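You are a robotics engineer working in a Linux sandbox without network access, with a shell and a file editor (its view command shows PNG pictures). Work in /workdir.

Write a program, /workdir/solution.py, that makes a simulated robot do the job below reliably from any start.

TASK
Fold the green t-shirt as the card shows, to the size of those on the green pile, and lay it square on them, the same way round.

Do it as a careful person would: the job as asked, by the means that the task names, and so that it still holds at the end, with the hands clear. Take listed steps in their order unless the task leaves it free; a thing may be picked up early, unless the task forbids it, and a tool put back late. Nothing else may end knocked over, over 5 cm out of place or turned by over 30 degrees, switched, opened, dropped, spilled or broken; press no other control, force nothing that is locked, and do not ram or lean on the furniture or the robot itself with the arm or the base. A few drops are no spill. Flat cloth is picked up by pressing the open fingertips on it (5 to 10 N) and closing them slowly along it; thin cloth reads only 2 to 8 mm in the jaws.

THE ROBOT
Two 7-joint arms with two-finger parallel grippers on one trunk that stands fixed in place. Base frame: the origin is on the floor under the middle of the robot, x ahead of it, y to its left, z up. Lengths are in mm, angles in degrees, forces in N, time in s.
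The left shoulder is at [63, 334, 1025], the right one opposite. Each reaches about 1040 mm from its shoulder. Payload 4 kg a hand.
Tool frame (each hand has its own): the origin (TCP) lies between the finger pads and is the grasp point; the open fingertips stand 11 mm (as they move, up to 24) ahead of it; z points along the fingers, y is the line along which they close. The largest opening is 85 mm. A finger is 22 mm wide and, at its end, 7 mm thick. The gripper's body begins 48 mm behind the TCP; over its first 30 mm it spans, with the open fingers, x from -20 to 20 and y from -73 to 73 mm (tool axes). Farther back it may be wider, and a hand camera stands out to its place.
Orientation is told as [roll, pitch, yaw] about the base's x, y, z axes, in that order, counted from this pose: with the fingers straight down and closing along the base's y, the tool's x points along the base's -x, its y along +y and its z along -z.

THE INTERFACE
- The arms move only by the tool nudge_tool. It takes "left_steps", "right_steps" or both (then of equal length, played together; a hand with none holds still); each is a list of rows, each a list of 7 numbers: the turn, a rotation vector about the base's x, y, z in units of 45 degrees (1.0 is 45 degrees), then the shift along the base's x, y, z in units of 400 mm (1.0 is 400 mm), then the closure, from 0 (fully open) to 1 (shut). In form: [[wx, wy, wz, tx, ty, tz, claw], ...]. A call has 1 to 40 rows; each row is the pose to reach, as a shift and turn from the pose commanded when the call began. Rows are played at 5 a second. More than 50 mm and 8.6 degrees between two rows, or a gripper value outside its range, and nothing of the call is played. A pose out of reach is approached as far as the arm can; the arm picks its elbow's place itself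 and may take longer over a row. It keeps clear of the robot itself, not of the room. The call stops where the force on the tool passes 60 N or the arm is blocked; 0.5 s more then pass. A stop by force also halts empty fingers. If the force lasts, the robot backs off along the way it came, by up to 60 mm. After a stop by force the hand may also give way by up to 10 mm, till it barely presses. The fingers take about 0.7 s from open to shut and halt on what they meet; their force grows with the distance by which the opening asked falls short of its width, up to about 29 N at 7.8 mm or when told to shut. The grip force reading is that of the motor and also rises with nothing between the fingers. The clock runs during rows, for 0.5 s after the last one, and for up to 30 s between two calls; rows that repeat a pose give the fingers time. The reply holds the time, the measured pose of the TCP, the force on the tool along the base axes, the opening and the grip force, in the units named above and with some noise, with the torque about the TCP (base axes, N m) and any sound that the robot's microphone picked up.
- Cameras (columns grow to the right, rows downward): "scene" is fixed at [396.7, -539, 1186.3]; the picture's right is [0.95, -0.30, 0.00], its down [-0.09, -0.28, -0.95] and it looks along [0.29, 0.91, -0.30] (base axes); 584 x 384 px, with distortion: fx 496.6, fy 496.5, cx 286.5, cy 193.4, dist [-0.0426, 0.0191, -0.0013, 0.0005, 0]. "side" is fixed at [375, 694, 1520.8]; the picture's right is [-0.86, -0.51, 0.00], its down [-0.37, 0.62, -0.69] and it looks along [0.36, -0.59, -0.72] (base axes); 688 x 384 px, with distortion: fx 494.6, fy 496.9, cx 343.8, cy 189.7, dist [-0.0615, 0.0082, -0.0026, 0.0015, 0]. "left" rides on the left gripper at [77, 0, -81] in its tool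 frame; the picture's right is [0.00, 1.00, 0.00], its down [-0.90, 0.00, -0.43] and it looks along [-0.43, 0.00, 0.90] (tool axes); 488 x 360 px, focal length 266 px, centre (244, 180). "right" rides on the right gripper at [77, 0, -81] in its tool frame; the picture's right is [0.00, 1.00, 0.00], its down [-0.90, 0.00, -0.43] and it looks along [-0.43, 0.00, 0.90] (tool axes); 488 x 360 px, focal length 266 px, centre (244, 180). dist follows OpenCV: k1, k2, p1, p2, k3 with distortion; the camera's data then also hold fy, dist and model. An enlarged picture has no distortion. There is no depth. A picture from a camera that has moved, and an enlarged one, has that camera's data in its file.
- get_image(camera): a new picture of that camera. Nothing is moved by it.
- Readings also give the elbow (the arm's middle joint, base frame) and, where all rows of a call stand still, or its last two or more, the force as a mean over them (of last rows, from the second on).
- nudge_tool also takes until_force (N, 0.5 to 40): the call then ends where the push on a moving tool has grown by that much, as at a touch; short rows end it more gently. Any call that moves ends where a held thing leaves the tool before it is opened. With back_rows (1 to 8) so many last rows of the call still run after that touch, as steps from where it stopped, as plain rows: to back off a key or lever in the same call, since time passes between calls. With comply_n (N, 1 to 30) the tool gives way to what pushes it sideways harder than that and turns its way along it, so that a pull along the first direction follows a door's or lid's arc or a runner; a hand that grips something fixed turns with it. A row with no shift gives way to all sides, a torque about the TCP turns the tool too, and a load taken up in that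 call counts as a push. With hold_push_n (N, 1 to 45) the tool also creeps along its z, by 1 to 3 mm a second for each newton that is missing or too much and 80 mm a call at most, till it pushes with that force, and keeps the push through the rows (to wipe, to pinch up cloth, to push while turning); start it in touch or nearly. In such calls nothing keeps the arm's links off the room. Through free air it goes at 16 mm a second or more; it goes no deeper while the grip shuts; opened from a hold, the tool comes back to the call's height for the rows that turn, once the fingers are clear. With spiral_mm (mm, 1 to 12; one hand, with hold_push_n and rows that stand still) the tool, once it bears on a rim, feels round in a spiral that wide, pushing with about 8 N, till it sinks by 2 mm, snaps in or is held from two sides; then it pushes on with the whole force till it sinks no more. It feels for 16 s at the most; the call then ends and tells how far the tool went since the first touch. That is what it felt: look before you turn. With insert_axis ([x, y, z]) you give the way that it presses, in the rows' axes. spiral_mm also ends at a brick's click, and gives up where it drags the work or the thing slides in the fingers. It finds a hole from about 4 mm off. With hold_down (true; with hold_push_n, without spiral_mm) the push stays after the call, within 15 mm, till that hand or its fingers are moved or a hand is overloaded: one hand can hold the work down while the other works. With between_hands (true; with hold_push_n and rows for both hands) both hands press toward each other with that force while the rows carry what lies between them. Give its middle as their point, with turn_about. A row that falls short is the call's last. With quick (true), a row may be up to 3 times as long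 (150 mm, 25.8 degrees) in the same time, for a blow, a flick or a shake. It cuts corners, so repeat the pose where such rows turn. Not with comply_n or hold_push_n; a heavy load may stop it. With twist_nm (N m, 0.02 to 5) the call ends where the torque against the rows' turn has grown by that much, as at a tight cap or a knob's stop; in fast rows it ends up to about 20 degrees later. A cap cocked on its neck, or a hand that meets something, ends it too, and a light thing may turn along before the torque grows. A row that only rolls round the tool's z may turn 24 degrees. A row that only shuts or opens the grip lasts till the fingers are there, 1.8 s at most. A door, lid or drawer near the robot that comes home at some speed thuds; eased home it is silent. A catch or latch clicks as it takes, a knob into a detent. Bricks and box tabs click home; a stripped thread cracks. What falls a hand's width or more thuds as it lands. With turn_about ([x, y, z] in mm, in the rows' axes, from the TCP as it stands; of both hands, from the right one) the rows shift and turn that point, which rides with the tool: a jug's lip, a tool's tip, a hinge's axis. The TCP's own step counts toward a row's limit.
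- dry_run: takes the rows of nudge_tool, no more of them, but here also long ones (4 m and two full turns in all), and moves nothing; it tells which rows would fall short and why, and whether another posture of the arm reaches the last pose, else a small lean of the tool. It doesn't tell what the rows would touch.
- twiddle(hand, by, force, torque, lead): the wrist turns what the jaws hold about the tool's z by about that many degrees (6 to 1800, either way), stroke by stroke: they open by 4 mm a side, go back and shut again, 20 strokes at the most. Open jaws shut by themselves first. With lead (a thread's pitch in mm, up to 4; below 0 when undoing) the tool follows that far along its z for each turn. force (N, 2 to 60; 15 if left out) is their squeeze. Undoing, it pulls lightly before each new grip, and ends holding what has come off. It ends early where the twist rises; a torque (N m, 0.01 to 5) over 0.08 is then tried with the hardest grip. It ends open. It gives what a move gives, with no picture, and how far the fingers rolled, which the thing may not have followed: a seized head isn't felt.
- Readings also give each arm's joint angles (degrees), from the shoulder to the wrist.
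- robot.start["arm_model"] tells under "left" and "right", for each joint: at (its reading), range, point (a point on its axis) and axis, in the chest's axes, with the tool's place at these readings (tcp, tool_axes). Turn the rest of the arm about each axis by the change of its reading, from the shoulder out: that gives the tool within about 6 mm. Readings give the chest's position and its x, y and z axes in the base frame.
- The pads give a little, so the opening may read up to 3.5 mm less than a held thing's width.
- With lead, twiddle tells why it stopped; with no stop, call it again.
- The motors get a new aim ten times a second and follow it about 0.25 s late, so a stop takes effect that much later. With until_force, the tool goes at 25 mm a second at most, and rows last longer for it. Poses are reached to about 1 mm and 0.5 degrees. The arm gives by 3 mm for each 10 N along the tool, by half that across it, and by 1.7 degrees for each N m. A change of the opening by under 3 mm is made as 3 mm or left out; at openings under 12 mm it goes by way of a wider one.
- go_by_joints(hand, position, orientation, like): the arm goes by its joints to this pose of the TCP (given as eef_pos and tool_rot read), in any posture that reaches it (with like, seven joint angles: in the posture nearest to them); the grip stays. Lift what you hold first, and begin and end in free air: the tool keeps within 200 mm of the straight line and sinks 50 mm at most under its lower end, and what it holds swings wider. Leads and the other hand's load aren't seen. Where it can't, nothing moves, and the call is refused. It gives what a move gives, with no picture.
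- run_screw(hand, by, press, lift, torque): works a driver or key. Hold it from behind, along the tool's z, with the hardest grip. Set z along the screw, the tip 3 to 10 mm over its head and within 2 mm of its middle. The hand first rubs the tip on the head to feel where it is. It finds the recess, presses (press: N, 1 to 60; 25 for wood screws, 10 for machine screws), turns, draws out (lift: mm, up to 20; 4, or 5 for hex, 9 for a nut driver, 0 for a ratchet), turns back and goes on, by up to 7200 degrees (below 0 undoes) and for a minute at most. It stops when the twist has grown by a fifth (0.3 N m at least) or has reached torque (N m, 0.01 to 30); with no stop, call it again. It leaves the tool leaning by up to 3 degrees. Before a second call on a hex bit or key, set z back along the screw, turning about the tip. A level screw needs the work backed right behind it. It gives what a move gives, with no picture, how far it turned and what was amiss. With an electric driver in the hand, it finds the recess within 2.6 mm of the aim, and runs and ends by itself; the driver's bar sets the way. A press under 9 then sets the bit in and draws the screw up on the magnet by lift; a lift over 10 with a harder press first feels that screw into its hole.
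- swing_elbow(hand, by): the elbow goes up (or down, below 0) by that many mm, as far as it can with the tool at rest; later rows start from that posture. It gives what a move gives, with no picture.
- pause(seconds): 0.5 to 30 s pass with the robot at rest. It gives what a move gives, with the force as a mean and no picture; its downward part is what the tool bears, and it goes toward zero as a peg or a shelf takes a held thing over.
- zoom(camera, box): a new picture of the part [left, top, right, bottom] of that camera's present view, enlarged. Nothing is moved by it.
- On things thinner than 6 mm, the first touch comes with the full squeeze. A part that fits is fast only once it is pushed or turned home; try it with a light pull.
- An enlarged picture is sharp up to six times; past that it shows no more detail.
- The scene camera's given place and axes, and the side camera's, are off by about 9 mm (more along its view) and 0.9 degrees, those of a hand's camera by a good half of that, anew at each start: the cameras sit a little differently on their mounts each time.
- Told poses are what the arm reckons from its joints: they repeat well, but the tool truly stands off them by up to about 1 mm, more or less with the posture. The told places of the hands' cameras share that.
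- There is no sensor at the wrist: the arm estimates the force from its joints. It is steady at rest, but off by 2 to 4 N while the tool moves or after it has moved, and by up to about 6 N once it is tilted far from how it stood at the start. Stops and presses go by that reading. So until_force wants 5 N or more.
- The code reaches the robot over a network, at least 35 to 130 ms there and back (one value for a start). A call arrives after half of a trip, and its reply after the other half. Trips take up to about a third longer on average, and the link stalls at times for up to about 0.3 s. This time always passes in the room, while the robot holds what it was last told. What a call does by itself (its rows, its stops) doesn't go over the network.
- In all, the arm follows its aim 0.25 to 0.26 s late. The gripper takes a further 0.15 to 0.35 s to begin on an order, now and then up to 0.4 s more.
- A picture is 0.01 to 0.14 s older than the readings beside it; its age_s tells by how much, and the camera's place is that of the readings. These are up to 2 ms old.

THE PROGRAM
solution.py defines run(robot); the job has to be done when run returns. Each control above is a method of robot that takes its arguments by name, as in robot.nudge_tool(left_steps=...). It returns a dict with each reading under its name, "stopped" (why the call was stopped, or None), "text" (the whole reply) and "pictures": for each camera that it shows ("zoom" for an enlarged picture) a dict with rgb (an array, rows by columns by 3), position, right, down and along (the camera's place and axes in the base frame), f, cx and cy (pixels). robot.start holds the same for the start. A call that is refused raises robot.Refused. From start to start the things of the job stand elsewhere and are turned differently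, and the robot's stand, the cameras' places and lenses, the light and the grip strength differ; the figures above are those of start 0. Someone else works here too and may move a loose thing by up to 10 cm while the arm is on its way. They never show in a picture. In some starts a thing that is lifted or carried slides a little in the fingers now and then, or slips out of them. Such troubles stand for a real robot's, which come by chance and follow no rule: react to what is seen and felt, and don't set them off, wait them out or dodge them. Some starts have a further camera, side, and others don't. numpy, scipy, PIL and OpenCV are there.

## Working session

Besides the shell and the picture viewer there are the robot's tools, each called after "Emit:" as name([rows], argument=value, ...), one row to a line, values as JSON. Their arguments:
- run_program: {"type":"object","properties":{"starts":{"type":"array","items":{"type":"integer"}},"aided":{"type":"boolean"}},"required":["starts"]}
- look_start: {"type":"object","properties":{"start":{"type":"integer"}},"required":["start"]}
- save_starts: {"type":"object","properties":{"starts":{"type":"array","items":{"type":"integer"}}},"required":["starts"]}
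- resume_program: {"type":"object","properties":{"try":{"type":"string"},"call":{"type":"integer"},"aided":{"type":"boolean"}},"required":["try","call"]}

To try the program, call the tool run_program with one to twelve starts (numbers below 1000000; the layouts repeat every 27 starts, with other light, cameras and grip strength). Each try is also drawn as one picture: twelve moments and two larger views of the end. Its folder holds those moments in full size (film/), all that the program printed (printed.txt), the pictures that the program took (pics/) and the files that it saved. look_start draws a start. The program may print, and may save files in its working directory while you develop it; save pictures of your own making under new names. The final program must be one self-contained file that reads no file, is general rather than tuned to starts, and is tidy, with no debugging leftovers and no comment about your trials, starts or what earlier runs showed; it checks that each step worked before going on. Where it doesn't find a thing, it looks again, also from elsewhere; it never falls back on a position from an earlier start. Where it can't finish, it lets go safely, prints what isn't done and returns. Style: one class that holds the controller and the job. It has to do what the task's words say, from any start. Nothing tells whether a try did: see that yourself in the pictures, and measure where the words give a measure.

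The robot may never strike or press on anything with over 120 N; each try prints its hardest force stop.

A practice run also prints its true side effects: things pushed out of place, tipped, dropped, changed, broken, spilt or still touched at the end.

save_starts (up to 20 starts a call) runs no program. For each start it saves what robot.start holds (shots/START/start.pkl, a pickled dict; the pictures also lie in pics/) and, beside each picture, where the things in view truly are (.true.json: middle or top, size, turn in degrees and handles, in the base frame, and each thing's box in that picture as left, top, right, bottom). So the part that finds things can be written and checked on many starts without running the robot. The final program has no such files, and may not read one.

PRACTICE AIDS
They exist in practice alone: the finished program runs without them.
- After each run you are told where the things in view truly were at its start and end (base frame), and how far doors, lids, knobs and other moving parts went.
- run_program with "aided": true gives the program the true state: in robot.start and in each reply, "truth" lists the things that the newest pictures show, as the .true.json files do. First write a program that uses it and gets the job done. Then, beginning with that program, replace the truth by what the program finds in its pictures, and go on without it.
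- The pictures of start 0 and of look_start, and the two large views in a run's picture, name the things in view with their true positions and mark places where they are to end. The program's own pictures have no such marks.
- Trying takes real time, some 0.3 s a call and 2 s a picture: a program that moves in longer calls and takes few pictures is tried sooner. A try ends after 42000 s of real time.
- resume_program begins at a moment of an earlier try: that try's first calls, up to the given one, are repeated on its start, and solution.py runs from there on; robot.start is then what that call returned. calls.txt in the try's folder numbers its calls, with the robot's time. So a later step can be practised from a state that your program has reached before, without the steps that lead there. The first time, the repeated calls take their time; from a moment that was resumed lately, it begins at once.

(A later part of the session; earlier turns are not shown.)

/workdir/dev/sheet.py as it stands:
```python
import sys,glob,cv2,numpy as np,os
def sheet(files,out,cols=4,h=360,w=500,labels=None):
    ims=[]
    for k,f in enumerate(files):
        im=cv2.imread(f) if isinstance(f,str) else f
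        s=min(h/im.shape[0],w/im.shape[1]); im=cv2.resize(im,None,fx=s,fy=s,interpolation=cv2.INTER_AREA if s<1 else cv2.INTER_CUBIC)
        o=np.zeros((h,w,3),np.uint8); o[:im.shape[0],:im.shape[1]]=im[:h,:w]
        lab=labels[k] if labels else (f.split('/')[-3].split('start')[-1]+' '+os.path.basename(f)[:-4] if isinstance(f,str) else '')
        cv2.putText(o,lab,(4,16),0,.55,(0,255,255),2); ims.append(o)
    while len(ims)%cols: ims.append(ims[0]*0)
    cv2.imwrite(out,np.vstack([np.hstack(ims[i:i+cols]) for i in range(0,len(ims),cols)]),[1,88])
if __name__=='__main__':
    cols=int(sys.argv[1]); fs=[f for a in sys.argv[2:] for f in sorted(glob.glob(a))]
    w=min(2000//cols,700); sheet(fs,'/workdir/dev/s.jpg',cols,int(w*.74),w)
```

```bash
cd /workdir; sed -n 1,420p dev/core.py
```

```text
"""Folds the green t-shirt as its card shows and lays it on the pile.

Lengths are in mm and angles in degrees. A hand's pose is
[x, y, height, heading, tilt_x, tilt_y, opening]: the place of the fingertips
over the table, the direction of the ridge that they pinch up, the way they
lean, and the opening asked. A step that fails raises RuntimeError.
"""
import cv2
import numpy as np
from scipy.optimize import least_squares
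from scipy.spatial import cKDTree
from scipy.spatial.transform import Rotation

HANDS = ("left", "right")
SHOULDER = {"left": np.array([63.0, 334, 1025]), "right": np.array([63.0, -334, 1025])}
REACH = 706       # shoulder to wrist, with the elbow a little bent
TOOL = 310        # wrist to TCP
TIP = 23.5        # TCP to the tips of nearly shut fingers
PARKED = {"left": [480, 620, 300, 10, 15, 3, 85], "right": [420, -430, 290, 0, 15, 0, 85]}

# Top views: corner, size in pixels and mm a pixel.
CORNER, SIZE, STEP = np.array([400.0, -420]), (470, 840), 1.5

# One side of the spread shirt: u runs from the middle to the sleeve, v from the neck to the hem.
NECK = [(-52, 0), (-25, 10), (0, 13), (25, 10), (52, 0)]
SHOULDER_SEAM, SLEEVE_TIP, CUFF_END, ARMPIT = (137, 38), (253, 105), (200, 182), (162, 168)
HEM_CORNER = (158, 415)
PATTERN = {
    "neck": NECK + [SHOULDER_SEAM],
    "sleeve": [SHOULDER_SEAM, SLEEVE_TIP, CUFF_END, ARMPIT],
    "side": [ARMPIT, HEM_CORNER],
    "hem": [HEM_CORNER, (-50, HEM_CORNER[1])],
}


def unit(degrees):
    return np.array([np.cos(np.radians(degrees)), np.sin(np.radians(degrees))])


def bearing(vector):
    return np.degrees(np.arctan2(vector[1], vector[0]))


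def normed(vector):
    return vector / np.linalg.norm(vector, axis=-1, keepdims=True)


def turning(degrees):
    return np.column_stack([unit(degrees), unit(degrees + 90)])


def nearest_turn(angle, to, period=360):
    """The angle, give or take whole periods, that lies nearest to another."""
    return to + (angle - to + period / 2) % period - period / 2


def disc(radius):
    return cv2.getStructuringElement(cv2.MORPH_ELLIPSE, (2 * round(radius / STEP) + 1,) * 2)


def points_of(mask):
    return np.argwhere(mask)[:, ::-1] * STEP + CORNER


class ShirtFolder:
    JAW = 26              # opening for an edge pinch
    PIN = 1.0             # share of the closing way that the outer finger makes up
    SKEW = 12             # the shirt is spread this much askew, its collar farther off
    DRAG_FROM = 330
    DROP = 85
    SIDE_LOOP = 6         # length that the bend of a fold takes up
    HEM_LOOP = 11
    HEM_JAW = 32
    TURN_JAW = 44
    WIPE = 16
    FRICTION = 0.7

    def __init__(self, robot):
        self.robot = robot
        self.reply = robot.start
        self.table = 740.0
        self.mount = np.zeros(6)
        self.pose = {hand: np.array([0, 0, 0, 0, 0, 0, 85.0]) for hand in HANDS}
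        self.pile = self.pile_height = self.edge = self.blocked = None

    # ------------------------------------------------------------ arms

    @staticmethod
    def tool_axes(poses):
        poses = np.atleast_2d(poses)
        tilt = np.column_stack([poses[:, 5], -poses[:, 4], 0 * poses[:, 0]])
        spin = poses[:, 3:4] * [0, 0, 1]
        turn = Rotation.from_rotvec(tilt, degrees=True) * Rotation.from_rotvec(spin, degrees=True)
        return turn.as_matrix() * [1, -1, -1]

    def tcp(self, poses):
        """Where the TCP stands when the lowest part of the fingertips is at the pose."""
        poses = np.atleast_2d(poses)
        axes = self.tool_axes(poses)
        rise = axes[:, 2, 0]
        place = poses[:, :3] - TIP * axes[:, :, 2]
        place[:, :2] += 11 * np.clip(rise / 0.35, -1, 1)[:, None] * axes[:, :2, 0]
        place[:, 2] += self.table + 11 * abs(rise) + (poses[:, 6] / 2 + 3) * abs(axes[:, 2, 1])
        return place

    def reaches(self, hand, poses):
        wrist = self.tcp(poses) - TOOL * self.tool_axes(poses)[:, :, 2]
        return np.linalg.norm(wrist - SHOULDER[hand], axis=1) <= REACH

    def within_reach(self, hand, poses):
        """The poses, with the fingers leaning away from the shoulder as far as is needed."""
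        poses = np.array(poses)
        lean = np.zeros_like(poses)
        lean[:, 4:6] = 64 * normed(poses[:, :2] - SHOULDER[hand][:2])
        lean[self.reaches(hand, poses)] = 0
        for _ in range(8):
            lean /= 2
            poses += lean * ~self.reaches(hand, poses + lean)[:, None]
        return poses + lean

    @staticmethod
    def outward(hand, point):
        return bearing(point[:2] - SHOULDER[hand][:2])

    def at(self, hand, point=None, height=None, heading=None, tilt=None, opening=None):
        """The hand's present pose, with the given parts changed."""
        pose = self.pose[hand].copy()
        for part, value in ((slice(2), point), (2, height), (3, heading), (slice(4, 6), tilt), (6, opening)):
            if value is not None:
                pose[part] = value
        return pose

    def read_poses(self):
        for hand, pose in self.pose.items():
            turn = Rotation.from_euler("xyz", self.reply[hand + "_tool_rot"], degrees=True)
            axes = turn.as_matrix() * [-1, 1, -1]
            along = axes[:, 2]
            lean = np.degrees(np.arccos(np.clip(-along[2], -1, 1)))
            pose[4:6] = lean * unit(bearing(along))
            level = self.tool_axes(pose)[0].T @ axes
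            pose[3] -= bearing(level[:, 0])
            pose[:3] += self.reply[hand + "_eef_pos"] - self.tcp(pose)[0]

    def play(self, rows, **options):
        """Plays rows of poses; tells why they were stopped, or None."""
        done, total = 0, len(next(iter(rows.values())))
        while done < total:
            steps, count = {}, 40
            for hand, poses in rows.items():
                poses, now = np.array(poses[done:done + 40]), self.pose[hand]
                turns = Rotation.from_matrix(self.tool_axes(poses) @ self.tool_axes(now)[0].T)
                steps[hand] = np.column_stack([turns.as_rotvec(degrees=True) / 45,
                                               (self.tcp(poses) - self.tcp(now)) / 400,
                                               np.clip(1 - poses[:, 6] / 85, 0, 1)])
                count = min(count, len(poses), *np.flatnonzero(turns.magnitude() > 2.9))
            self.reply = self.robot.nudge_tool(
                **{hand + "_steps": steps[hand][:count].tolist() for hand in rows}, **options)
            done += count
            for hand in rows:
                self.pose[hand] = np.array(rows[hand][done - 1])
            self.read_poses()
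            if self.reply["stopped"]:
                return self.reply["stopped"]
        return None

    def move(self, ways, speed=235, rest=0, **options):
        """Takes the hands through their poses, in step with each other."""
        ways = {hand: np.vstack([self.pose[hand], way]) for hand, way in ways.items()}
        rows = {hand: [] for hand in ways}
        share = np.linspace(0, 1, 25)
        for leg in range(len(next(iter(ways.values()))) - 1):
            paths, cost = {}, np.full(len(share) - 1, 1e-6)
            for hand, way in ways.items():
                path = self.within_reach(hand, way[leg] + share[:, None] * (way[leg + 1] - way[leg]))
                if leg == 0:
                    path[0] = way[0]
                axes = self.tool_axes(path)
                turn = Rotation.from_matrix(axes[1:] @ axes[:-1].transpose(0, 2, 1)).magnitude()
                shift = np.linalg.norm(np.diff(self.tcp(path), axis=0), axis=1)
                cost = np.maximum(cost, np.maximum(np.degrees(turn) / 8.2, shift * 5 / speed))
                paths[hand] = path
            cost = np.r_[0, np.cumsum(cost)]
            marks = np.linspace(0, cost[-1], int(np.ceil(cost[-1])) + 1)[1:]
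            for hand, path in paths.items():
                rows[hand] += list(np.column_stack([np.interp(marks, cost, part) for part in path.T]))
        stop = self.play({hand: row + row[-1:] * rest for hand, row in rows.items()}, **options)
        if stop and "until_force" not in options:
            raise RuntimeError(stop)
        self.check_hold()
        return stop

    def check_hold(self):
        if any(self.pose[hand][6] == 0 and self.reply[hand + "_opening"] < 1 for hand in HANDS):
            raise RuntimeError("a hand holds no cloth")

    def level_pose(self, hand, point, heading, opening, lean=0):
        """A pose with both fingertips on the table, as near to the heading as the arm reaches."""
        outward = self.outward(hand, point)
        heading = nearest_turn(heading, outward, 180)
        for limit in (48, 66):
            for steered in np.linspace(heading, outward, 13):
                poses = np.array([[*point, 50, steered, *(more * unit(steered)), opening]
                                  for more in range(lean, limit)])
                good = self.reaches(hand, poses)
                if good.any():
                    return poses[good.argmax()]
        raise RuntimeError("the shirt lies out of reach")

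    def pinch(self, grips, opening, thickness=3, floor=0, right_lean=0):
        """Presses the open fingertips on the cloth and shuts them slowly along it.

        grips gives for each hand a point, a heading and the direction into the cloth.
        """
        poses = {hand: self.level_pose(hand, point, heading, opening, right_lean * (hand == "right"))
                 for hand, (point, heading, _) in grips.items()}
        up = np.eye(7)[2]
        self.move({hand: [pose + (floor + 70) * up, pose + (floor + thickness - 30) * up]
                   for hand, pose in poses.items()})
        self.move({hand: pose + (floor + thickness / 2 - 50) * up for hand, pose in poses.items()}, speed=70)
        rows = {}
        for hand, (_, _, inward) in grips.items():
            now = self.pose[hand]
            closing = unit(now[3] + 90)
            sweep = self.PIN * (closing @ inward) * closing * opening / 2
            shut = np.r_[np.zeros(3), np.linspace(0, 1, 5)[1:], np.ones(3)]
            rows[hand] = [self.at(hand, now[:2] + part * sweep + 0.5 * (row % 2) * unit(now[3]),
                                  opening=opening * (1 - part)) for row, part in enumerate(shut)]
        self.play(rows, hold_push_n=6)
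        for hand in grips:
            self.pose[hand][6] = 0
            self.pose[hand][2] -= 1.5
        self.check_hold()

    def release(self, wipes, opening=None):
        """Opens the hands, strokes the pinched edges flat along the given vectors and rises."""
        rows = {}
        for hand, wipe in wipes.items():
            now = self.at(hand, opening=opening or self.JAW)
            rows[hand] = [now + [*(part * np.asarray(wipe, float)), rise, 0, 0, 0, 0]
                          for part, rise in ((0, 0), (0.5, 1), (1, 3), (1.2, 20), (1.2, 60))]
        self.play(rows)

    def withdraw(self, left):
        """Takes both hands up and away, the left one to where it looks."""
        self.move({hand: [self.at(hand, height=max(self.pose[hand][2], 130)), goal]
                   for hand, goal in zip(HANDS, (left, PARKED["right"]))}, rest=1)

    def let_go(self):
        """Lowers whatever the hands still hold to the table and opens them."""
        shut = [hand for hand in HANDS if self.pose[hand][6] < 10]
        holding = [hand for hand in shut if self.reply[hand + "_opening"] > 1]
        if len(holding) == 1 and self.pose[holding[0]][2] > 100:
            hand = holding[0]
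            point = np.clip(self.pose[hand][:2], [self.edge + 130, 250], [self.edge + 220, 600])
            if hand == "right":
                point[1] = 250
            other = HANDS[hand == "left"]
            self.move({other: PARKED[other]})
            self.move({hand: [self.at(hand, point), self.at(hand, point, 60)]})
        if shut:
            self.release({hand: (0, 0) for hand in shut}, 50)

    # ------------------------------------------------------------ sight

    @staticmethod
    def view_pose(x, y, height, heading, lean):
        return [x, y, height, heading, *(lean * unit(heading)), 85]

    def look(self, pose=None):
        if pose is not None:
            self.withdraw(pose)
        return self.robot.get_image(camera="left")["pictures"]["left"]

    @staticmethod
    def camera(picture, mount):
        """The hand camera's true axes and place, given how it sits on its mount."""
        axes = np.column_stack([picture["right"], picture["down"], picture["along"]])
        return axes @ Rotation.from_rotvec(mount[:3], degrees=True).as_matrix(), picture["position"] + axes @ mount[3:]

    def calibrate(self, pictures):
        """Finds the mount that makes the pictures agree; gives the points they share."""
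        sift, found, pairs = cv2.SIFT_create(500, contrastThreshold=0.02), [], []
        for picture in pictures:
            grey = cv2.cvtColor(np.ascontiguousarray(picture["rgb"]), cv2.COLOR_RGB2GRAY)
            spots, marks = sift.detectAndCompute(grey[:round(0.62 * len(grey))], None)
            rays = [[*((np.add(spot.pt, 0.25) - (picture["cx"], picture["cy"])) / picture["f"]), 1] for spot in spots]
            for other, (other_rays, other_marks) in enumerate(found):
                if min(len(rays), len(other_rays)) > 1:
                    pairs += [(len(found), other, rays[best.queryIdx], other_rays[best.trainIdx])
                              for best, second in cv2.BFMatcher().knnMatch(marks, other_marks, k=2)
                              if best.distance < 0.75 * second.distance]
            found.append((rays, marks))
        if len(pairs) < 10:
            return np.empty((0, 3))
        first, second, ray, other_ray = map(np.array, zip(*pairs))

        def meet(mount):
            axes, places = map(np.array, zip(*(self.camera(picture, mount) for picture in pictures)))
            a, b = np.einsum("nij,nj->ni", axes[first], ray), np.einsum("nij,nj->ni", axes[second], other_ray)
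            base, normal = places[second] - places[first], np.cross(a, b)
            square = (normal ** 2).sum(1)
            s, t = ((np.cross(base, way) * normal).sum(1) / square for way in (b, a))
            miss = (base * normal).sum(1) / np.sqrt(square) * pictures[0]["f"] / np.hypot(s, t)
            return miss, np.minimum(s, t), places[first] + s[:, None] * a

        for limit in (10, 2, 1):
            miss, depth, _ = meet(self.mount)
            keep = (abs(miss) < limit) & (depth > 150) & (depth < 1600)
            self.mount = least_squares(lambda mount: np.r_[meet(mount)[0][keep], mount / [2, 2, 2, 20, 20, 20]],
                                       self.mount, loss="soft_l1", f_scale=0.3).x
        return meet(self.mount)[2][keep]

    def colours(self, picture, height):
        """Masks of the green, the white and the bare table, as seen from straight above."""
        axes, place = self.camera(picture, self.mount)
        lens = [[picture["f"], 0, picture["cx"] - 0.5], [0, picture["f"], picture["cy"] - 0.5], [0, 0, 1]]
        plane = np.column_stack([[STEP, 0, 0], [0, STEP, 0], [*CORNER, self.table + height] - place])
        top = cv2.warpPerspective(np.asarray(picture["rgb"], np.float32) + 6, lens @ axes.T @ plane, SIZE,
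                                  flags=cv2.INTER_LINEAR | cv2.WARP_INVERSE_MAP)
        seen = top.min(2) > 5
        red, green, blue = np.log(cv2.GaussianBlur(top, (0, 0), 0.8) + 0.1).transpose(2, 0, 1)
        greenness, blueness = green - red, blue - green
        bare = seen & (greenness < 0.15) & (blueness < -0.3)
        greenness -= np.median(greenness[bare])
        blueness -= np.median(blueness[bare])
        cloth = seen & (greenness > 0.27) & (blueness < 0.42)
        white = seen & ~cloth & (blueness > 0.28) & (green > np.median(green[bare]) - 0.35)
        return cloth, white, seen & ~cloth & (blueness < 0.22)

    def garments(self, picture, height, without=None):
        """The green things that lie on the table, the largest first."""
        cloth, white, bare = self.colours(picture, height)
        if without is not None:
            cloth &= ~without
        count, labels, stats, _ = cv2.connectedComponentsWithStats(
            cv2.morphologyEx(cloth.astype(np.uint8), cv2.MORPH_OPEN, disc(1.5)))
        found = []
        for label in range(1, count):
            if stats[label, cv2.CC_STAT_AREA] * STEP ** 2 < 1500:
                continue
            mask = (labels == label).astype(np.uint8)
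            if bare[cv2.dilate(mask, disc(12)) > cv2.dilate(mask, disc(6))].mean() < 0.2:
                continue
            hull = cv2.fillConvexPoly(np.zeros_like(mask), cv2.convexHull(cv2.findNonZero(mask)), 1)
            printed = cv2.morphologyEx(white & hull, cv2.MORPH_OPEN, disc(1.5))
            border = max(cv2.findContours(mask | cv2.dilate(printed, disc(1.5)), cv2.RETR_EXTERNAL,
                                          cv2.CHAIN_APPROX_NONE)[0], key=cv2.contourArea)
            cv2.fillPoly(mask, [border], 1)
            outline = border[::2, 0] * STEP + CORNER
            tangent = np.roll(outline, -2, 0) - np.roll(outline, 2, 0) + 1e-6
            normals = normed(tangent[:, ::-1] * [1, -1]) * np.sign(cv2.contourArea(border, True))
            inside = points_of(mask)
            found.append({"mask": mask, "inside": inside, "centre": inside.mean(0), "area": len(inside) * STEP ** 2,
                          "outline": outline + normals * STEP / 2, "normals": normals,
                          "print": points_of(printed & mask)})
        return sorted(found, key=lambda garment: -garment["area"])

    @staticmethod
    def measure(garment, axis):
        """The rectangle of a folded garment whose collar points about along the axis."""
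        outline, normals = garment["outline"], garment["normals"]
        for _ in range(3):
            across = turning(90) @ axis
            along, aside = outline @ axis, outline @ across
            middle = (along > along.min() + 15) & (along < along.max() - 30)
            sides = [middle & (normals @ across * side > 0.8) for side in (1, -1)]
            bottom = (normals @ axis < -0.8) & (along < along.mean())
            if min(part.sum() for part in (*sides, bottom)) < 8:
                return None
            slope = np.mean([np.polyfit(along[side], aside[side], 1)[0] for side in sides])
            axis = normed(axis + slope * across)
        left, right = (np.median(aside[side]) for side in sides)
        top, foot = along.max(), np.median(along[bottom])
        box = {"axis": axis, "across": across, "width": left - right, "length": top - foot,
               "middle": axis * (top + foot) / 2 + across * (left + right) / 2,
               "out": max(aside.max() - left, right - aside.min(), foot - along.min())}
        return {**garment, **box, "fill": garment["area"] / (box["width"] * box["length"])}

    def as_folded(self, garment):
        """The garment's rectangle if it lies folded with its print on top, else None."""
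        if len(garment["print"]) * STEP ** 2 < 800:
            return None
        corners = cv2.boxPoints(cv2.minAreaRect(garment["outline"].astype(np.float32)))
        ways = normed(np.roll(corners, 1, 0) - corners)
        box = self.measure(garment, ways[np.argmax(ways @ (garment["centre"] - garment["print"].mean(0)))])
        return box if box and box["fill"] > 0.85 and box["out"] < 20 else None

    def pile_view(self, point):
        """A pose from which the hand camera looks straight down on a point."""
        heading = self.outward("left", point)
        return self.view_pose(*(point - 70 * unit(heading)), 340, heading, 25)

    def find_pile(self, pictures=()):
        """Measures the pile from straight above, after a search if it is not where it was."""
        def piles(picture):
            return list(filter(None, map(self.as_folded, self.garments(picture, self.pile_height - 5))))

        guesses = [self.pile["middle"]] if self.pile else [
            pile["middle"] for picture in pictures for pile in piles(picture)]
        for guess in [*guesses[:2], (700, -100), (700, 150), (650, -250), (700, 450)]:
            point = np.array(guess, float)
            for _ in range(2):
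                seen = piles(self.look(self.pile_view(point)))
                if not seen:
                    break
                pile = min(seen, key=lambda pile: np.linalg.norm(pile["middle"] - point))
                if np.linalg.norm(pile["middle"] - point) < 35:
                    self.pile = pile
                    return
                point = pile["middle"]
        raise RuntimeError("no pile is to be seen")

    def map_table(self, pictures):
        """Finds the table's near edge and what stands on the table behind the work."""
        edges, self.blocked = [], np.empty((0, 2))
        for picture in pictures:
            _, white, bare = self.colours(picture, 0)
            bare = cv2.morphologyEx(bare.astype(np.uint8), cv2.MORPH_OPEN, disc(15))
            edges += list(bare.argmax(1)[bare.any(1)] * STEP + CORNER[0])
            card = cv2.morphologyEx(white.astype(np.uint8), cv2.MORPH_CLOSE, disc(6))
```

```bash
cd /workdir; sed -n 420,812p dev/core.py
```

```text
            card = cv2.morphologyEx(white.astype(np.uint8), cv2.MORPH_CLOSE, disc(6))
            for garment in self.garments(picture, 0):
                card &= ~garment["mask"]
            self.blocked = np.vstack([self.blocked, points_of(cv2.morphologyEx(card, cv2.MORPH_OPEN, disc(9)))[::7]])
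        self.edge = np.percentile(edges, 30)
        self.blocked = self.blocked[(self.blocked[:, 0] > self.edge + 150) & (self.blocked[:, 1] < 760)]

    def room(self, y, margin):
        """How far out the table is free around y."""
        return self.blocked[abs(self.blocked[:, 1] - y) < margin, 0].min(initial=1200)

    def survey(self, height=4):
        """The shirt as seen from above; looks from elsewhere if it is not wholly in view."""
        pile = cv2.dilate(self.pile["mask"], disc(14)) > 0
        for y in (430, 170, -100):
            found = self.garments(self.look(self.view_pose(610, y, 440, 0, 15)), height, pile)
            if found and found[0]["outline"][:, 1].min() > y - 420:
                return found[0]
        raise RuntimeError("the shirt is not to be seen")

    @staticmethod
    def find_side(shirt):
        """Fits one side of the pattern to the outline.

        Gives its origin, its axes u and v as columns, how well each part fits,
        and where the sleeve's tip lies.
        """
        points, normals, parts = [], [], []
        for part, corners in PATTERN.items():
            for a, b in zip(np.array(corners[:-1], float), np.array(corners[1:], float)):
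                count = max(2, round(np.linalg.norm(b - a) / (7 if part == "sleeve" else 12)))
                points += [a + (b - a) * (i + 0.5) / count for i in range(count)]
                normals += [turning(-90) @ normed(b - a)] * count
                parts += [part] * count
        points, normals, parts = map(np.array, (points, normals, parts))
        outline, facing = shirt["outline"], shirt["normals"]
        tree = cKDTree(np.column_stack([outline, 20 * facing]))

        def match(origin, axes, chosen=slice(None)):
            placed = origin + points[chosen] @ axes.T
            gap, index = tree.query(np.column_stack([placed, 20 * normals[chosen] @ axes.T]))
            return placed, index, np.exp(-(gap / 13) ** 2)

        def refine(origin, axes, chosen=slice(None)):
            for _ in range(10):
                placed, index, weight = match(origin, axes, chosen)
                pivot, normal = placed.mean(0), facing[index]
                rows = np.column_stack([normal, ((placed - pivot) @ turning(90).T * normal).sum(1) / 100])
                miss = ((outline[index] - placed) * normal).sum(1)
                step = np.linalg.solve(rows.T * weight @ rows + 0.1 * np.eye(3), rows.T * weight @ miss)
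                turn = turning(np.degrees(step[2] / 100))
                origin, axes = pivot + step[:2] + turn @ (origin - pivot), turn @ axes
            return origin, axes

        guesses = []
        for mirror in (np.eye(2), np.diag([-1.0, 1])):
            for anchor in (np.flatnonzero(parts == "sleeve")[[10, 25]].tolist() + [np.flatnonzero(parts == "side")[10]]):
                for point, normal in zip(outline[::2], facing[::2]):
                    axes = turning(bearing(normal) - bearing(mirror @ normals[anchor])) @ mirror
                    guesses.append((point - axes @ points[anchor], axes))
        guesses.sort(key=lambda guess: -match(*guess, slice(None, None, 2))[2].sum())
        origin, axes = max((refine(*guess) for guess in guesses[:15]), key=lambda fit: match(*fit)[2].sum())
        weight = match(origin, axes)[2]
        side = {"origin": origin, "axes": axes, **{part: weight[parts == part].mean() for part in PATTERN}}
        sleeve = refine(origin, axes, parts == "sleeve")
        side["sleeve"] = match(*sleeve, parts == "sleeve")[2].mean()
        side["tip"] = sleeve[0] + sleeve[1] @ SLEEVE_TIP
        return side

    @staticmethod
    def corner(shirt, near, direction, radius=45):
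        """The outermost point along a direction near a place, and the way into the cloth there."""
        outline, inside = shirt["outline"], shirt["inside"]
        away = np.linalg.norm(outline - near, axis=1)
        close = outline[away < away.min() + radius]
        reach = close @ direction
        point = close[reach > reach.max() - 2].mean(0)
        return point, normed(inside[np.linalg.norm(inside - point, axis=1) < 35].mean(0) - point)

    def lobe(self, shirt):
        """The end of the largest piece that stands out from a heap, and the way into it."""
        mask = shirt["mask"]
        depth = cv2.distanceTransform(mask, cv2.DIST_L2, 5)
        core = depth > 0.7 * depth.max()
        beyond = cv2.distanceTransform((~core).astype(np.uint8), cv2.DIST_L2, 5) - 0.7 * depth.max()
        beyond = np.clip(beyond, 0, None) * mask
        count, labels = cv2.connectedComponents((beyond > 2).astype(np.uint8))
        if count < 2:
            return self.corner(shirt, shirt["centre"] + [-200, 0], np.array([-1.0, 0]))
        best = labels == 1 + np.argmax([beyond[labels == label].sum() for label in range(1, count)])
        end = points_of(best & (beyond > 0.7 * beyond[best].max())).mean(0)
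        return self.corner(shirt, end, normed(end - shirt["centre"]))

    # ------------------------------------------------------------ the job

    def prepare(self):
        """Raises the arms, sets the camera right and finds the table and the pile."""
        for hand, position, like in (("left", [503, 400, 1150], [0, 20, 0, 83, 0, 68, 0]),
                                     ("right", [430, -200, 1050], [20, 15, 0, 90, 0, 70, 0])):
            self.reply = self.robot.go_by_joints(hand=hand, position=position, orientation=[0, 0, 180], like=like)
        self.read_poses()
        views = [(520, 400, 460, 0, 35), (570, 240, 435, -45, 45), (640, 70, 295, -85, 30),
                 (650, -75, 345, -35, 25), (610, 0, 295, 55, 28), (625, 170, 385, 0, 15)]
        pictures = [self.look(self.view_pose(*view)) for view in views]
        points = self.calibrate(pictures)
        self.map_table([pictures[0], pictures[-1]])
        self.feel_table(pictures[0])
        self.pile_height = 35
        self.find_pile(pictures[::-1])
        on_pile = points[np.linalg.norm(points[:, :2] - self.pile["middle"], axis=1) < 90, 2] - self.table
        if len(on_pile) >= 5:
            self.pile_height = np.median(on_pile)

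    def feel_table(self, picture):
        """Touches the table where it is bare, to learn its height."""
        bare = self.colours(picture, 0)[2].astype(np.uint8)
        free = points_of(cv2.erode(cv2.morphologyEx(bare, cv2.MORPH_CLOSE, disc(5)), disc(70)))
        if not len(free):
            raise RuntimeError("there is no room on the table")
        spot = free[np.linalg.norm(free - (600, 500), axis=1).argmin()]
        self.move({"left": [[*spot, height, 0, 0, 0, 20] for height in (150, 35)]})
        if not self.move({"left": self.at("left", height=-40)}, until_force=6):
            raise RuntimeError("the table is not to be felt")
        self.table += self.pose["left"][2] + 0.3
        self.read_poses()

    def on_table(self, point, inward):
        """The point, moved into the cloth until the table is under it."""
        if inward[0] > 0.3:
            return point + inward * max(0, self.edge + 8 - point[0]) / inward[0]
        return point

    def shake_out(self, end, inward, depth):
        """Lifts the shirt by one end until it hangs, and lays it out along the table."""
        point = self.on_table(end + depth * inward, inward)
        self.pinch({"left": (point, bearing(inward), np.zeros(2))}, 40, thickness=12)
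        start, finish = np.array([self.edge + 135, 160]), np.array([self.edge + 145, 700])
        way = [self.at("left", height=60)]
        for share, height in ((0, 570), (0, 530), (0.33, 400), (0.57, 275), (0.8, 150), (1, 15)):
            point = start + share * (finish - start)
            heading = self.outward("left", point)
            way.append([*point, height, heading, *(min(height / 13, 40) * unit(heading)), 0])
        self.move({"left": way})
        self.release({"left": (0, 0)}, 34)

    def stretch_out(self, shirt):
        """Takes the long-drawn shirt by both ends, pulls it taut and draws it on to the table."""
        grips = {}
        for hand, way, depth in zip(HANDS, ([0, 1], [0, -1]), (14, 9)):
            end, inward = self.corner(shirt, shirt["centre"] + 600 * np.array(way), np.array(way))
            grips[hand] = (self.on_table(end + depth * inward, inward), bearing(inward), np.zeros(2))
        self.pinch(grips, 30, thickness=8)
        right_y = max(150, self.pile["outline"][:, 1].max() + 80)
        span = np.linalg.norm(grips["left"][0] - grips["right"][0])

        def both(x, height, span, skew=0):
            places = np.array([x, right_y]) + span * unit(90 - skew), np.array([x, right_y])
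            return {hand: [*place, height, self.outward(hand, place), *(15 * unit(self.outward(hand, place))), 0]
                    for hand, place in zip(HANDS, places)}

        def through(*stations):
            return {hand: [station[hand] for station in stations] for hand in HANDS}

        self.move(through({hand: self.at(hand, height=60) for hand in HANDS}, both(self.edge + 20, 370, span)))
        self.move({"left": both(self.edge + 20, 370, 500)["left"]}, until_force=5)
        span = np.linalg.norm(self.pose["left"][:2] - self.pose["right"][:2]) - 25
        end = min(self.edge + 315, self.room(right_y, 110) - 45)
        self.move(through(both(self.edge - 30, 280, span), both(self.edge + 100, 110, span, 3), both(end, 8, span, 7)))
        self.release({hand: (0, 0) for hand in HANDS}, 30)

    def side_grips(self, shirt, side):
        """Where to take one side: by the sleeve's tip and by the corner of the hem."""
        u, v = side["axes"].T
        tip, inward = self.corner(shirt, side["tip"], normed(u - 0.2 * v), 20)
        hem, into_hem = self.corner(shirt, side["origin"] + side["axes"] @ HEM_CORNER, normed(u + 1.3 * v), 90)
        return {"left": (self.on_table(tip + 11 * inward, inward), bearing(v), -u),
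                "right": (self.on_table(hem + 15 * into_hem, into_hem), bearing(v), -u)}

    def carried(self, hand, change, place):
        """The hand's heading once the cloth that it holds has been turned or flipped by a matrix."""
        return nearest_turn(bearing(change @ unit(self.pose[hand][3])), self.outward(hand, place))

    def arc(self, hand, hinge, start, loop, heading, angles, height, tilt=(0, 0)):
        """Poses that swing a flap's held point from start over the hinge to its other side."""
        radius, now = np.linalg.norm(start - hinge), self.pose[hand]
        poses = []
        for angle in angles:
            share, (out, up) = angle / 180, unit(angle)
            point = hinge + (start - hinge) * (out + share * loop / radius)
            turned = (angle - angles[0]) / (180 - angles[0])
            poses.append([*point, 0.85 * radius * up + 3 + share * height, heading[0] + turned * (heading[1] - heading[0]),
                          *(share * np.asarray(tilt, float)), now[6]])
        return poses

    def trailing(self, height, length):
        """How far ahead of its flat place cloth comes to lie when it is drawn from a height."""
        lifted = np.sqrt(height ** 2 * (1 + self.FRICTION ** 2) + 2 * self.FRICTION * height * length) - self.FRICTION * height
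        pull = self.FRICTION * max(length - lifted, 1)
        return lifted - pull * np.arcsinh(lifted / pull)

    def spread(self, shirt, side):
        """Hangs the shirt by one side, draws it flat on to the table and folds that side in."""
        grips = self.side_grips(shirt, side)
        tip = side["tip"]
        self.pinch(grips, self.JAW, thickness=4)
        held = {"left": np.subtract(SLEEVE_TIP, [np.linalg.norm(grips["left"][0] - tip) + self.JAW / 2, -3]),
                "right": np.subtract(HEM_CORNER, [10 + self.JAW / 2, 12])}
        u, v = unit(-self.SKEW), unit(-90 - self.SKEW)
        half = self.pile["width"] / 2
        origin = np.array([self.edge + 12 + SLEEVE_TIP[0] * u[0] - SLEEVE_TIP[1] * v[0], 715])
        hinges = origin + half * u + np.outer([100, 250, 400], v)
        origin[0] -= np.clip(max(x + 8 - self.room(y, 75) for x, y in hinges), 0, 25)
        change = np.column_stack([-u, v]) @ side["axes"].T
        first = (self.edge - 20 - origin[0] - held["left"][1] * v[0]) / u[0]
        ways = {}
        for hand, (out, down) in held.items():
            line, lower = origin + down * v, self.DROP * (hand == "right")
            heading = self.carried(hand, change, line)
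            way = [self.at(hand, self.pose[hand][:2] + 15 * grips[hand][2], 60)]
            for along, height, lean in ((first + 110, 540, 35), (first, 540, 35), (first, self.DRAG_FROM, 15)):
                place = line + along * u
                way.append([*place, height - lower, heading, *(lean * unit(self.outward(hand, place))), 0])
            height = out - half + 70
            drawn = out - self.trailing(height, 2 * out + 23)
            way.append([*(line + drawn * u), height, heading, 0, 0, 0])
            ways[hand] = way + self.arc(hand, line + half * u, line + out * u, self.SIDE_LOOP, (heading, heading),
                                        (110, 130, 150, 165, 180), 5, 20 * u)
        self.move(ways)
        self.release({hand: -self.WIPE * u for hand in HANDS})

    def far_fold(self, shirt, side):
        """The folded edge opposite the open side: its distance from the middle at neck and hem."""
        out, down = ((shirt["outline"] - side["origin"]) @ side["axes"]).T
        edge = (shirt["normals"] @ side["axes"][:, 0] < -0.7) & (down > 35) & (down < HEM_CORNER[1] - 15) & (out < 0)
        if edge.sum() < 40:
            return None
        line = np.polyfit(down[edge], -out[edge], 1)
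        return np.polyval(line, [0, HEM_CORNER[1]]), abs(np.polyval(line, down[edge]) + out[edge]).max()

    def lies_ready(self, shirt, side):
        """Whether the shirt lies flat and face down, with its far side folded in."""
        fold = self.far_fold(shirt, side)
        return (fold is not None and len(shirt["print"]) * STEP ** 2 < 100
                and min(side[part] for part in PATTERN) > 0.5
                and abs(fold[0] - self.pile["width"] / 2).max() < 30 and fold[1] < 15)

    def open_out(self):
        """Works on the shirt until it lies face down with its far side folded in."""
        last = None
        for _ in range(12):
            shirt = self.survey()
            side = self.find_side(shirt)
            found = min(side["sleeve"], side["side"]) > 0.6 and shirt["area"] > 55000
            length = np.ptp(shirt["outline"][:, 1])
            if found and self.lies_ready(shirt, side):
                return shirt, side
            if last == self.shake_out and length > 390:
                last = self.stretch_out
                self.stretch_out(shirt)
            elif found and self.can_take(shirt, side):
                last = self.spread
                self.spread(shirt, side)
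            else:
                if found:
                    end, depth = self.corner(shirt, side["tip"], side["axes"][:, 0], 20), 14
                elif last == self.shake_out:
                    end, depth = self.corner(shirt, shirt["centre"] - [0, 600], np.array([0, -1])), 12
                else:
                    end, depth = self.lobe(shirt), 24
                last = self.shake_out
                self.shake_out(*end, depth)
        raise RuntimeError("the shirt does not spread")

    def can_take(self, shirt, side):
        """Whether both hands reach the side without crossing."""
        grips = self.side_grips(shirt, side)
        between = grips["left"][0] - grips["right"][0]
        return (between[1] > -60 and 250 < np.linalg.norm(between) < 400 and all(
            np.linalg.norm(grips[hand][0] - SHOULDER[hand][:2]) < 985 for hand in HANDS))

    def fold_side(self, shirt, side):
        """Folds the open side and its sleeve in, to the pile's width."""
        u, v = side["axes"].T
        width = self.pile["width"]
        hinge_out = np.clip(width - self.far_fold(shirt, side)[0], width / 2 - 15, width / 2 + 15)
        ends = side["origin"] + np.outer(hinge_out, u) + np.outer([0, HEM_CORNER[1]], v)
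        along = normed(ends[1] - ends[0])
        mirror = 2 * np.outer(along, along) - np.eye(2)
        grips = self.side_grips(shirt, side)
        self.pinch(grips, self.JAW, thickness=4)
        ways = {}
        for hand, (point, _, inward) in grips.items():
            start = point + inward * self.JAW / 2
            hinge = ends[0] + along * ((start - ends[0]) @ along)
            heading = self.pose[hand][3], self.carried(hand, mirror, hinge)
            ways[hand] = self.arc(hand, hinge, start, self.SIDE_LOOP, heading, (20, 45, 70, 90, 110, 135, 160, 180), 9)
        self.move(ways)
        self.release({hand: -self.WIPE * u for hand in HANDS})
        return self.check(-v, HEM_CORNER[1], 8)

    def check(self, axis, length, height):
        """Measures the shirt after a fold; it has to be a clean rectangle of the right size."""
        box = self.measure(self.survey(height), axis)
        if not (box and abs(box["width"] - self.pile["width"]) < 20 and abs(box["length"] - length) < 22
                and box["out"] < 14 and box["fill"] > 0.85):
            raise RuntimeError("a fold has come out badly")
        return box

    def end_grips(self, box, depth):
        """Where to take the end of a rectangle that is away from the collar: at both corners."""
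        axis, grips = box["axis"], {}
        for hand, side in zip(HANDS, (-1, 1)):
            line = box["middle"] + side * (box["width"] / 2 - 17) * box["across"]
            close = box["outline"][abs((box["outline"] - line) @ box["across"]) < 9]
            grips[hand] = (line + axis * (((close - line) @ axis).min() + depth), bearing(box["across"]), axis)
        return grips

    def fold_hem(self, strip):
        """Draws the strip within reach of both hands and folds its hem up to the collar."""
        self.find_pile()
        axis, length = strip["axis"], self.pile["length"]
        grips = self.end_grips(strip, self.HEM_JAW / 2 - 3)
        self.pinch(grips, self.HEM_JAW, thickness=8, right_lean=25)
        fold = strip["middle"] + axis * (strip["length"] / 2 - length)
        shift = max(0, fold[1] - max(150, self.pile["outline"][:, 1].max() + 85)) / axis[1]
        mirror = np.eye(2) - 2 * np.outer(axis, axis)
        ways = {}
        for hand, (point, _, _) in grips.items():
            start = point + axis * (self.HEM_JAW / 2 - shift)
            hinge = start + axis * ((fold - start) @ axis - shift)
            drawn = start + axis * self.trailing(120, strip["length"])
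            heading = self.pose[hand][3], self.carried(hand, mirror, hinge)
            tilt = 25 * unit(heading[0]) * (hand == "right")
            way = [self.at(hand, height=30), self.at(hand, point + 0.4 * (drawn - point), 120, tilt=tilt),
                   self.at(hand, drawn, 120, tilt=tilt)]
            swing = self.arc(hand, hinge, start, self.HEM_LOOP, heading, (70, 90, 110, 130, 150, 165, 180), 16)
            ways[hand] = way + [np.add(pose, [0, 0, 0, 0, *tilt, 0]) for pose in swing]
        self.move({hand: way[:6] for hand, way in ways.items()})
        self.glance()
        self.move({hand: way[6:] for hand, way in ways.items()})
        self.release({hand: self.WIPE * axis for hand in HANDS}, self.HEM_JAW)
        return self.check(axis, length, 15)

    def glance(self):
        pass

    def turn_over(self, packet):
        """Hangs the packet by its fold and lays it on the pile, print up."""
        self.find_pile()
        pile, axis, length = self.pile, packet["axis"], packet["length"]
        grips = self.end_grips(packet, self.TURN_JAW / 2 - 5)
        self.pinch(grips, self.TURN_JAW, thickness=22, right_lean=25)
        middle = np.mean([self.pose[hand][:2] for hand in HANDS], axis=0)
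        inset = self.TURN_JAW / 2
        goal = pile["middle"] - pile["axis"] * (length / 2 - inset)
        turn = nearest_turn(bearing(pile["axis"]) - bearing(-axis), 90)
        hang = length - inset
        high = self.pile_height + hang + 35
        lifted, over = middle + 0.45 * hang * axis, goal + (hang + 35) * pile["axis"]
        stations = [(middle + 20 * axis, 45, 0), (lifted, hang, 0)]
        stations += [(lifted + share * (over - lifted), high, share) for share in (0.1, 0.3, 0.5, 0.7, 0.85, 1)]
        stations += [(goal + share * (over - goal), self.pile_height + 12 + share * (hang - 12), 1)
                     for share in (1, 0.5, 0.1, 0)]
        ways = {}
        for hand in HANDS:
            now, ways[hand] = self.pose[hand], []
            for place, height, share in stations:
                spin = turning(share * turn)
                point = place + spin @ (now[:2] - middle)
                heading = min(now[3] + share * turn, self.outward(hand, point) + 145)
                ways[hand].append([*point, height, heading, *(spin @ now[4:6] + 25 * share * pile["axis"]), 0])
        self.move({hand: way[:8] for hand, way in ways.items()})
        self.glance()
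        self.move({hand: way[8:] for hand, way in ways.items()}, speed=150)
        self.release({hand: -self.WIPE * pile["axis"] for hand in HANDS}, self.TURN_JAW)
        self.look(self.pile_view(pile["middle"]))

    def work(self):
        self.prepare()
        for _ in range(4):
            try:
                self.turn_over(self.fold_hem(self.fold_side(*self.open_out())))
                return
            except RuntimeError as trouble:
                print("Starting again:", trouble)
                self.let_go()
        print("Not done: the shirt is not folded on the pile.")


def run(robot):
    ShirtFolder(robot).work()
```

```bash
cd /workdir; cat dev/wrap.py; cat dev/st.py; cat dev/offline.py; ls runs/012_start0 runs/012_start0/my
```

```text
# dev wrapper: logging, picture saving, air mode
import os,time,pickle,traceback,importlib
from core import *
import core
class Late(Exception): pass
def r1(x): return np.round(np.array(x,float),1).tolist()
class Dev(ShirtFolder):
    cap=110
    def __init__(s,robot):
        super().__init__(robot); s.f=open('log.txt','w'); s.t0=time.time(); s.k=0; s.tag='prep'; os.makedirs('my',exist_ok=True)
    def log(s,*a): print(*a,file=s.f,flush=True)
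    def play(s,rows,**o):
        if time.time()-s.t0>s.cap*60: raise Late()
        stop=super().play(rows,**o); r=s.reply; known=('time','left_','right_','chest','left joints','right joints','truth','stopped')
        extra=[l[:230] for l in r['text'].split('\n') if l and not l.startswith(known)]
        s.log(f"  #{s.robot._n} t={r['time']:.1f} real={time.time()-s.t0:.0f}",*[f"{h[0]}:{r1(s.pose[h][:6])} F{r[h+'_ft_force']} o{r[h+'_opening']} j7={r[h+'_joint angles'][6]}" for h in rows],(stop or '')[:90],*extra)
        return stop
    def snap(s,name,cam='left',box=None):
        r=s.robot.get_image(camera=cam) if box is None else s.robot.zoom(camera=cam,box=box); p=r['pictures'][cam if box is None else 'zoom']; s.k+=1
        q=dict(p,truth=r.get('truth'),mount=s.mount if cam=='left' else np.zeros(6),table=s.table,pile={k:v for k,v in (s.pile or {}).items() if k not in('mask','inside')},pose={h:s.pose[h].copy() for h in HANDS})
        pickle.dump(q,open(f'my/{s.k:03d}_{s.tag}_{name}.pkl','wb')); s.truth=r.get('truth'); return p
    def look(s,pose=None):
        if pose is not None: s.withdraw(pose)
        s.last=s.snap('all' if pose is not None and pose[1]==430 else 'look'); return s.last
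    def shirt_truth(s):
        for t in s.truth or []:
            if t['name']=='green t-shirt': return {k:v for k,v in t.items() if k not in('name','box','corners')}
    def survey(s,height=4):
        g=super().survey(height); s.log('SURVEY',s.k,s.tag,round(g['area']),len(g['print']),s.shirt_truth()); s.closeup(g['outline']); return g
    def closeup(s,pts,h=0):
        p=s.last; A,c=s.camera(p,s.mount); d=(np.c_[pts,np.full(len(pts),s.table+h)]-c)@A; uv=d[:,:2]/d[:,2:]*p['f']+[p['cx'],p['cy']]
        lo=np.clip(uv.min(0)-12,0,None); hi=np.minimum(uv.max(0)+12,[488,360]); s.snap('zoom','left',[int(x) for x in(*lo,*hi)])
    def find_side(s,g):
        d=ShirtFolder.find_side(g); s.log('  side',{k:round(d[k],2) for k in PATTERN},r1(d['origin']),round(bearing(d['axes'][:,1]),1),'fold',s.far_fold(g,d)); return d
    def measure(s,g,axis):
        b=ShirtFolder.measure(g,axis)
        if b: s.log('  box',{k:r1(b[k]) for k in('middle','width','length','out')},round(bearing(b['axis']),1),round(b['fill'],2))
        return b
    def pinch(s,grips,*a,**k):
        s.log('  pinch',{h:(r1(g[0]),round(g[1])) for h,g in grips.items()},a,k)
        try: super().pinch(grips,*a,**k)
        finally:
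            for h in grips: s.snap('shut',h)
    def release(s,wipes,*a,**k):
        for h in wipes: s.snap('end',h)
        super().release(wipes,*a,**k)
    def glance(s):
        s.snap('glance'); s.log('  glance',s.shirt_truth()); s.snap('glance','scene')
    def prepare(s):
        super().prepare(); s.log('PREP mount',r1(s.mount),'table',r1(s.table),'edge',s.edge,'pile h',r1(s.pile_height),'room',[s.room(y,30) for y in(150,300,450,550,650)],[t for t in s.truth or [] if 'folded' in t['name']])
    def go(s):
        try: s.work()
        except Late: s.log('LATE')
        except Exception: s.log(traceback.format_exc())
def tagged(name,tag):
    def f(s,*a,**k):
        s.tag=tag; s.log('==',name)
        try: return getattr(super(Dev,s),name)(*a,**k)
        except RuntimeError as e: s.log('TROUBLE',e); raise
    setattr(Dev,name,f)
for n,t in(('shake_out','shake'),('stretch_out','stretch'),('spread','spread'),('fold_side','side'),('fold_hem','hem'),('turn_over','turn')): tagged(n,t)

class Air(Dev):
    """runs the motions on made-up shapes, above the real things"""
    def shape(s,poly):
        m=np.zeros(SIZE[::-1],np.uint8); cv2.fillPoly(m,[np.round((np.array(poly)-CORNER)/STEP).astype(np.int32)],1)
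        s.colours=lambda p,h:(m>0,m<0,m==0); g=s.garments(None,0)[0]; del s.colours; return g
    def play(s,rows,**o):
        o.pop('hold_push_n',None); return super().play(rows,**o)
    def check_hold(s): pass
    def check(s,*a): s.look(s.view_pose(610,430,440-s.up,0,15))
    def find_pile(s,*a):
        if s.pile is None: super().find_pile(*a)
        else: s.withdraw(s.pile_view(s.pile['middle']))
    def work(s):
        s.prepare(); s.up=0
        def rect(c,ang,l,w): return s.measure(s.shape([np.array(c)+turning(ang)@(a*l/2,b*w/2) for a,b in((1,1),(1,-1),(-1,-1),(-1,1))]),unit(ang))
        s.up=85; s.table+=s.up; s.read_poses(); s.pile_height=0
        s.shake_out(np.array([757,70.]),unit(138),24); s.check()
        s.stretch_out(s.shape([(640,712),(690,500),(600,270),(580,270),(510,480)])); s.check()
        half=NECK+[SHOULDER_SEAM,SLEEVE_TIP,CUFF_END,ARMPIT,HEM_CORNER]
        A=np.column_stack([unit(-131),unit(-41)]); g=s.shape(np.array([625,540])+np.array(half+[(-250,105)])@A.T); s.spread(g,s.find_side(g)); s.check()
        A=np.column_stack([unit(168),unit(-102)]); g=s.shape(np.array([778,715])+np.array(half+[(-90,415),(-90,20)])@A.T); d=s.find_side(g); s.log(s.lies_ready(g,d))
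        s.spread(g,d); s.check(); s.fold_side(g,d)
        s.fold_hem(rect(np.array([778,715])+207*unit(-102),78,415,180))
        s.turn_over(rect(np.array([778,715])+460*unit(-102),78,220,180))

class Lenient(Dev):
    spreads=0
    def spread(s,*a): s.spreads+=1; return super().spread(*a)
    def lies_ready(s,g,d):
        ok=super().lies_ready(g,d); s.log('  ready',ok)
        return ok or (s.tag=='spread' and len(g['print'])<40 and s.far_fold(g,d) is not None)
    def check(s,axis,length,height):
        b=s.measure(s.survey(height),axis)
        if not b: raise Late()
        return b
    def turn_over(s,p):
        super().turn_over(p); s.final()
    def final(s):
        s.log('FINAL',s.shirt_truth(),[t for t in s.truth if 'folded' in t['name']]); m=s.pile['middle']
        for g in s.garments(s.last,s.pile_height+12): s.as_folded(g)
        s.closeup(np.array([m+150*unit(a) for a in range(0,360,30)]),50)
        s.look(s.view_pose(m[0]-300,m[1]+60,150,-10,85)); s.snap('final','scene')
# usage: st.py RUN glob index cols [x0 x1 y0 y1 | pile] : top views of one stage over all starts
import sys,glob,re,os; sys.path.insert(0,'/workdir/dev')
from view import load
from core import *
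from sheet import sheet
def ortho(p,h,c,ang,half,s):
    A,pl=ShirtFolder.camera(p,p['mount']); lens=[[p["f"],0,p["cx"]-.5],[0,p["f"],p["cy"]-.5],[0,0,1]]
    up=unit(ang); le=unit(ang+90); o=np.array(c)+up*half[0]+le*half[1]
    plane=np.column_stack([[*(-le*s),0],[*(-up*s),0],[*o,p['table']+h]-pl])
    im=cv2.warpPerspective(np.ascontiguousarray(p['rgb'][:,:,::-1]),lens@A.T@plane,(int(2*half[1]/s),int(2*half[0]/s)),flags=cv2.INTER_CUBIC|cv2.WARP_INVERSE_MAP)
    return im,lambda q:np.round(np.stack([(o-np.array(q)[...,:2])@le,(o-np.array(q)[...,:2])@up],-1)/s).astype(np.int32)
if __name__=='__main__':
    run,pat,idx,cols=sys.argv[1:5]; cols=int(cols); box=sys.argv[5:]; ims=[];labs=[]; w=2000//cols
    for d in sorted(glob.glob(f'/workdir/runs/{run}_start*'),key=lambda d:int(d.split('start')[-1])):
        fs=sorted(glob.glob(f'{d}/my/*{pat}*.pkl'))
        try: sel=fs if idx=='all' else [fs[int(i)] for i in idx.split(',')]
        except IndexError: continue
        for f in sel:
            p=load(f)
            if box==['raw']: im=np.ascontiguousarray(p['rgb'][:,:,::-1])
            elif box==['pile']:
                P=p['pile']; im,px=ortho(p,52,P['middle'],bearing(P['axis']),(150,140),280/w); cv2.polylines(im,[px(P['outline'])],True,(0,0,255),1)
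            else:
                x0,x1,y0,y1=map(float,box); im,px=ortho(p,7,((x0+x1)/2,(y0+y1)/2),0,((x1-x0)/2,(y1-y0)/2),(y1-y0)/w)
                for x in range(500,1000,100): cv2.putText(im,str(x),(0,int(px([x,0])[1])+4),0,.4,(0,0,255),1)
                for y in range(0,900,100): cv2.putText(im,str(y),(int(px([0,y])[0])-11,im.shape[0]-3),0,.4,(0,0,255),1)
            ims.append(im); labs.append(d.split('start')[-1]+' '+os.path.basename(f)[:-4])
    sheet(ims,'/workdir/dev/s.jpg',cols,int(ims[0].shape[0]*w/ims[0].shape[1]),w,labs)
import sys,os,glob; sys.path.insert(0,'/workdir/dev')
from wrap import *
from fake import Fake
from view import load
class F(Fake):
    def get_image(s,camera):
        r=s.reply(); best=min(P,key=lambda p:np.linalg.norm(p['position']-s.p['left']-[60,0,100])+200*np.linalg.norm(p['right']-s.R['left'][:,1]))
        r['pictures']={camera:best}; return r
P=[load(f) for f in sorted(glob.glob(f'/workdir/runs/010_start{sys.argv[1]}/my/*cal.pkl'))]
os.makedirs('/tmp/off',exist_ok=True); os.chdir('/tmp/off')
class A(Air):
    def feel_table(s,p): pass
    def calibrate(s,p): return super().calibrate([P[i] for i in(0,1,3,4,5,6)])
s=A(F()); t=time.time(); s.go(); print(time.time()-t)
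runs/012_start0:
calls.txt
film
film.png
log.txt
my
pics
printed.txt
solution.py

runs/012_start0/my:
001_prep_look.pkl
002_prep_look.pkl
003_prep_look.pkl
004_prep_look.pkl
005_prep_look.pkl
006_prep_look.pkl
007_prep_look.pkl
008_prep_all.pkl
009_prep_zoom.pkl
010_shake_shut.pkl
011_shake_end.pkl
012_shake_all.pkl
013_shake_zoom.pkl
014_stretch_shut.pkl
015_stretch_shut.pkl
016_stretch_end.pkl
017_stretch_end.pkl
018_stretch_all.pkl
019_stretch_zoom.pkl
020_spread_shut.pkl
021_spread_shut.pkl
022_spread_end.pkl
023_spread_end.pkl
024_spread_all.pkl
025_spread_zoom.pkl
026_spread_shut.pkl
027_spread_shut.pkl
028_spread_end.pkl
029_spread_end.pkl
030_spread_all.pkl
031_spread_zoom.pkl
032_side_shut.pkl
033_side_shut.pkl
034_side_end.pkl
035_side_end.pkl
036_side_all.pkl
037_side_zoom.pkl
038_hem_look.pkl
039_hem_shut.pkl
040_hem_shut.pkl
041_hem_glance.pkl
042_hem_glance.pkl
043_hem_end.pkl
044_hem_end.pkl
045_hem_all.pkl
046_hem_zoom.pkl
047_turn_look.pkl
048_turn_shut.pkl
049_turn_shut.pkl
050_turn_glance.pkl
051_turn_glance.pkl
052_turn_end.pkl
053_turn_end.pkl
054_turn_look.pkl
055_turn_zoom.pkl
056_turn_look.pkl
057_turn_final.pkl
```

```bash
cd /workdir; python3 dev/st.py 012 spread_zoom 0 4 470 950 150 850; cp dev/s.jpg dev/a.jpg; python3 dev/st.py 012 spread_zoom -1 4 470 950 150 850; cp dev/s.jpg dev/b.jpg
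```

```text
(no output)
```

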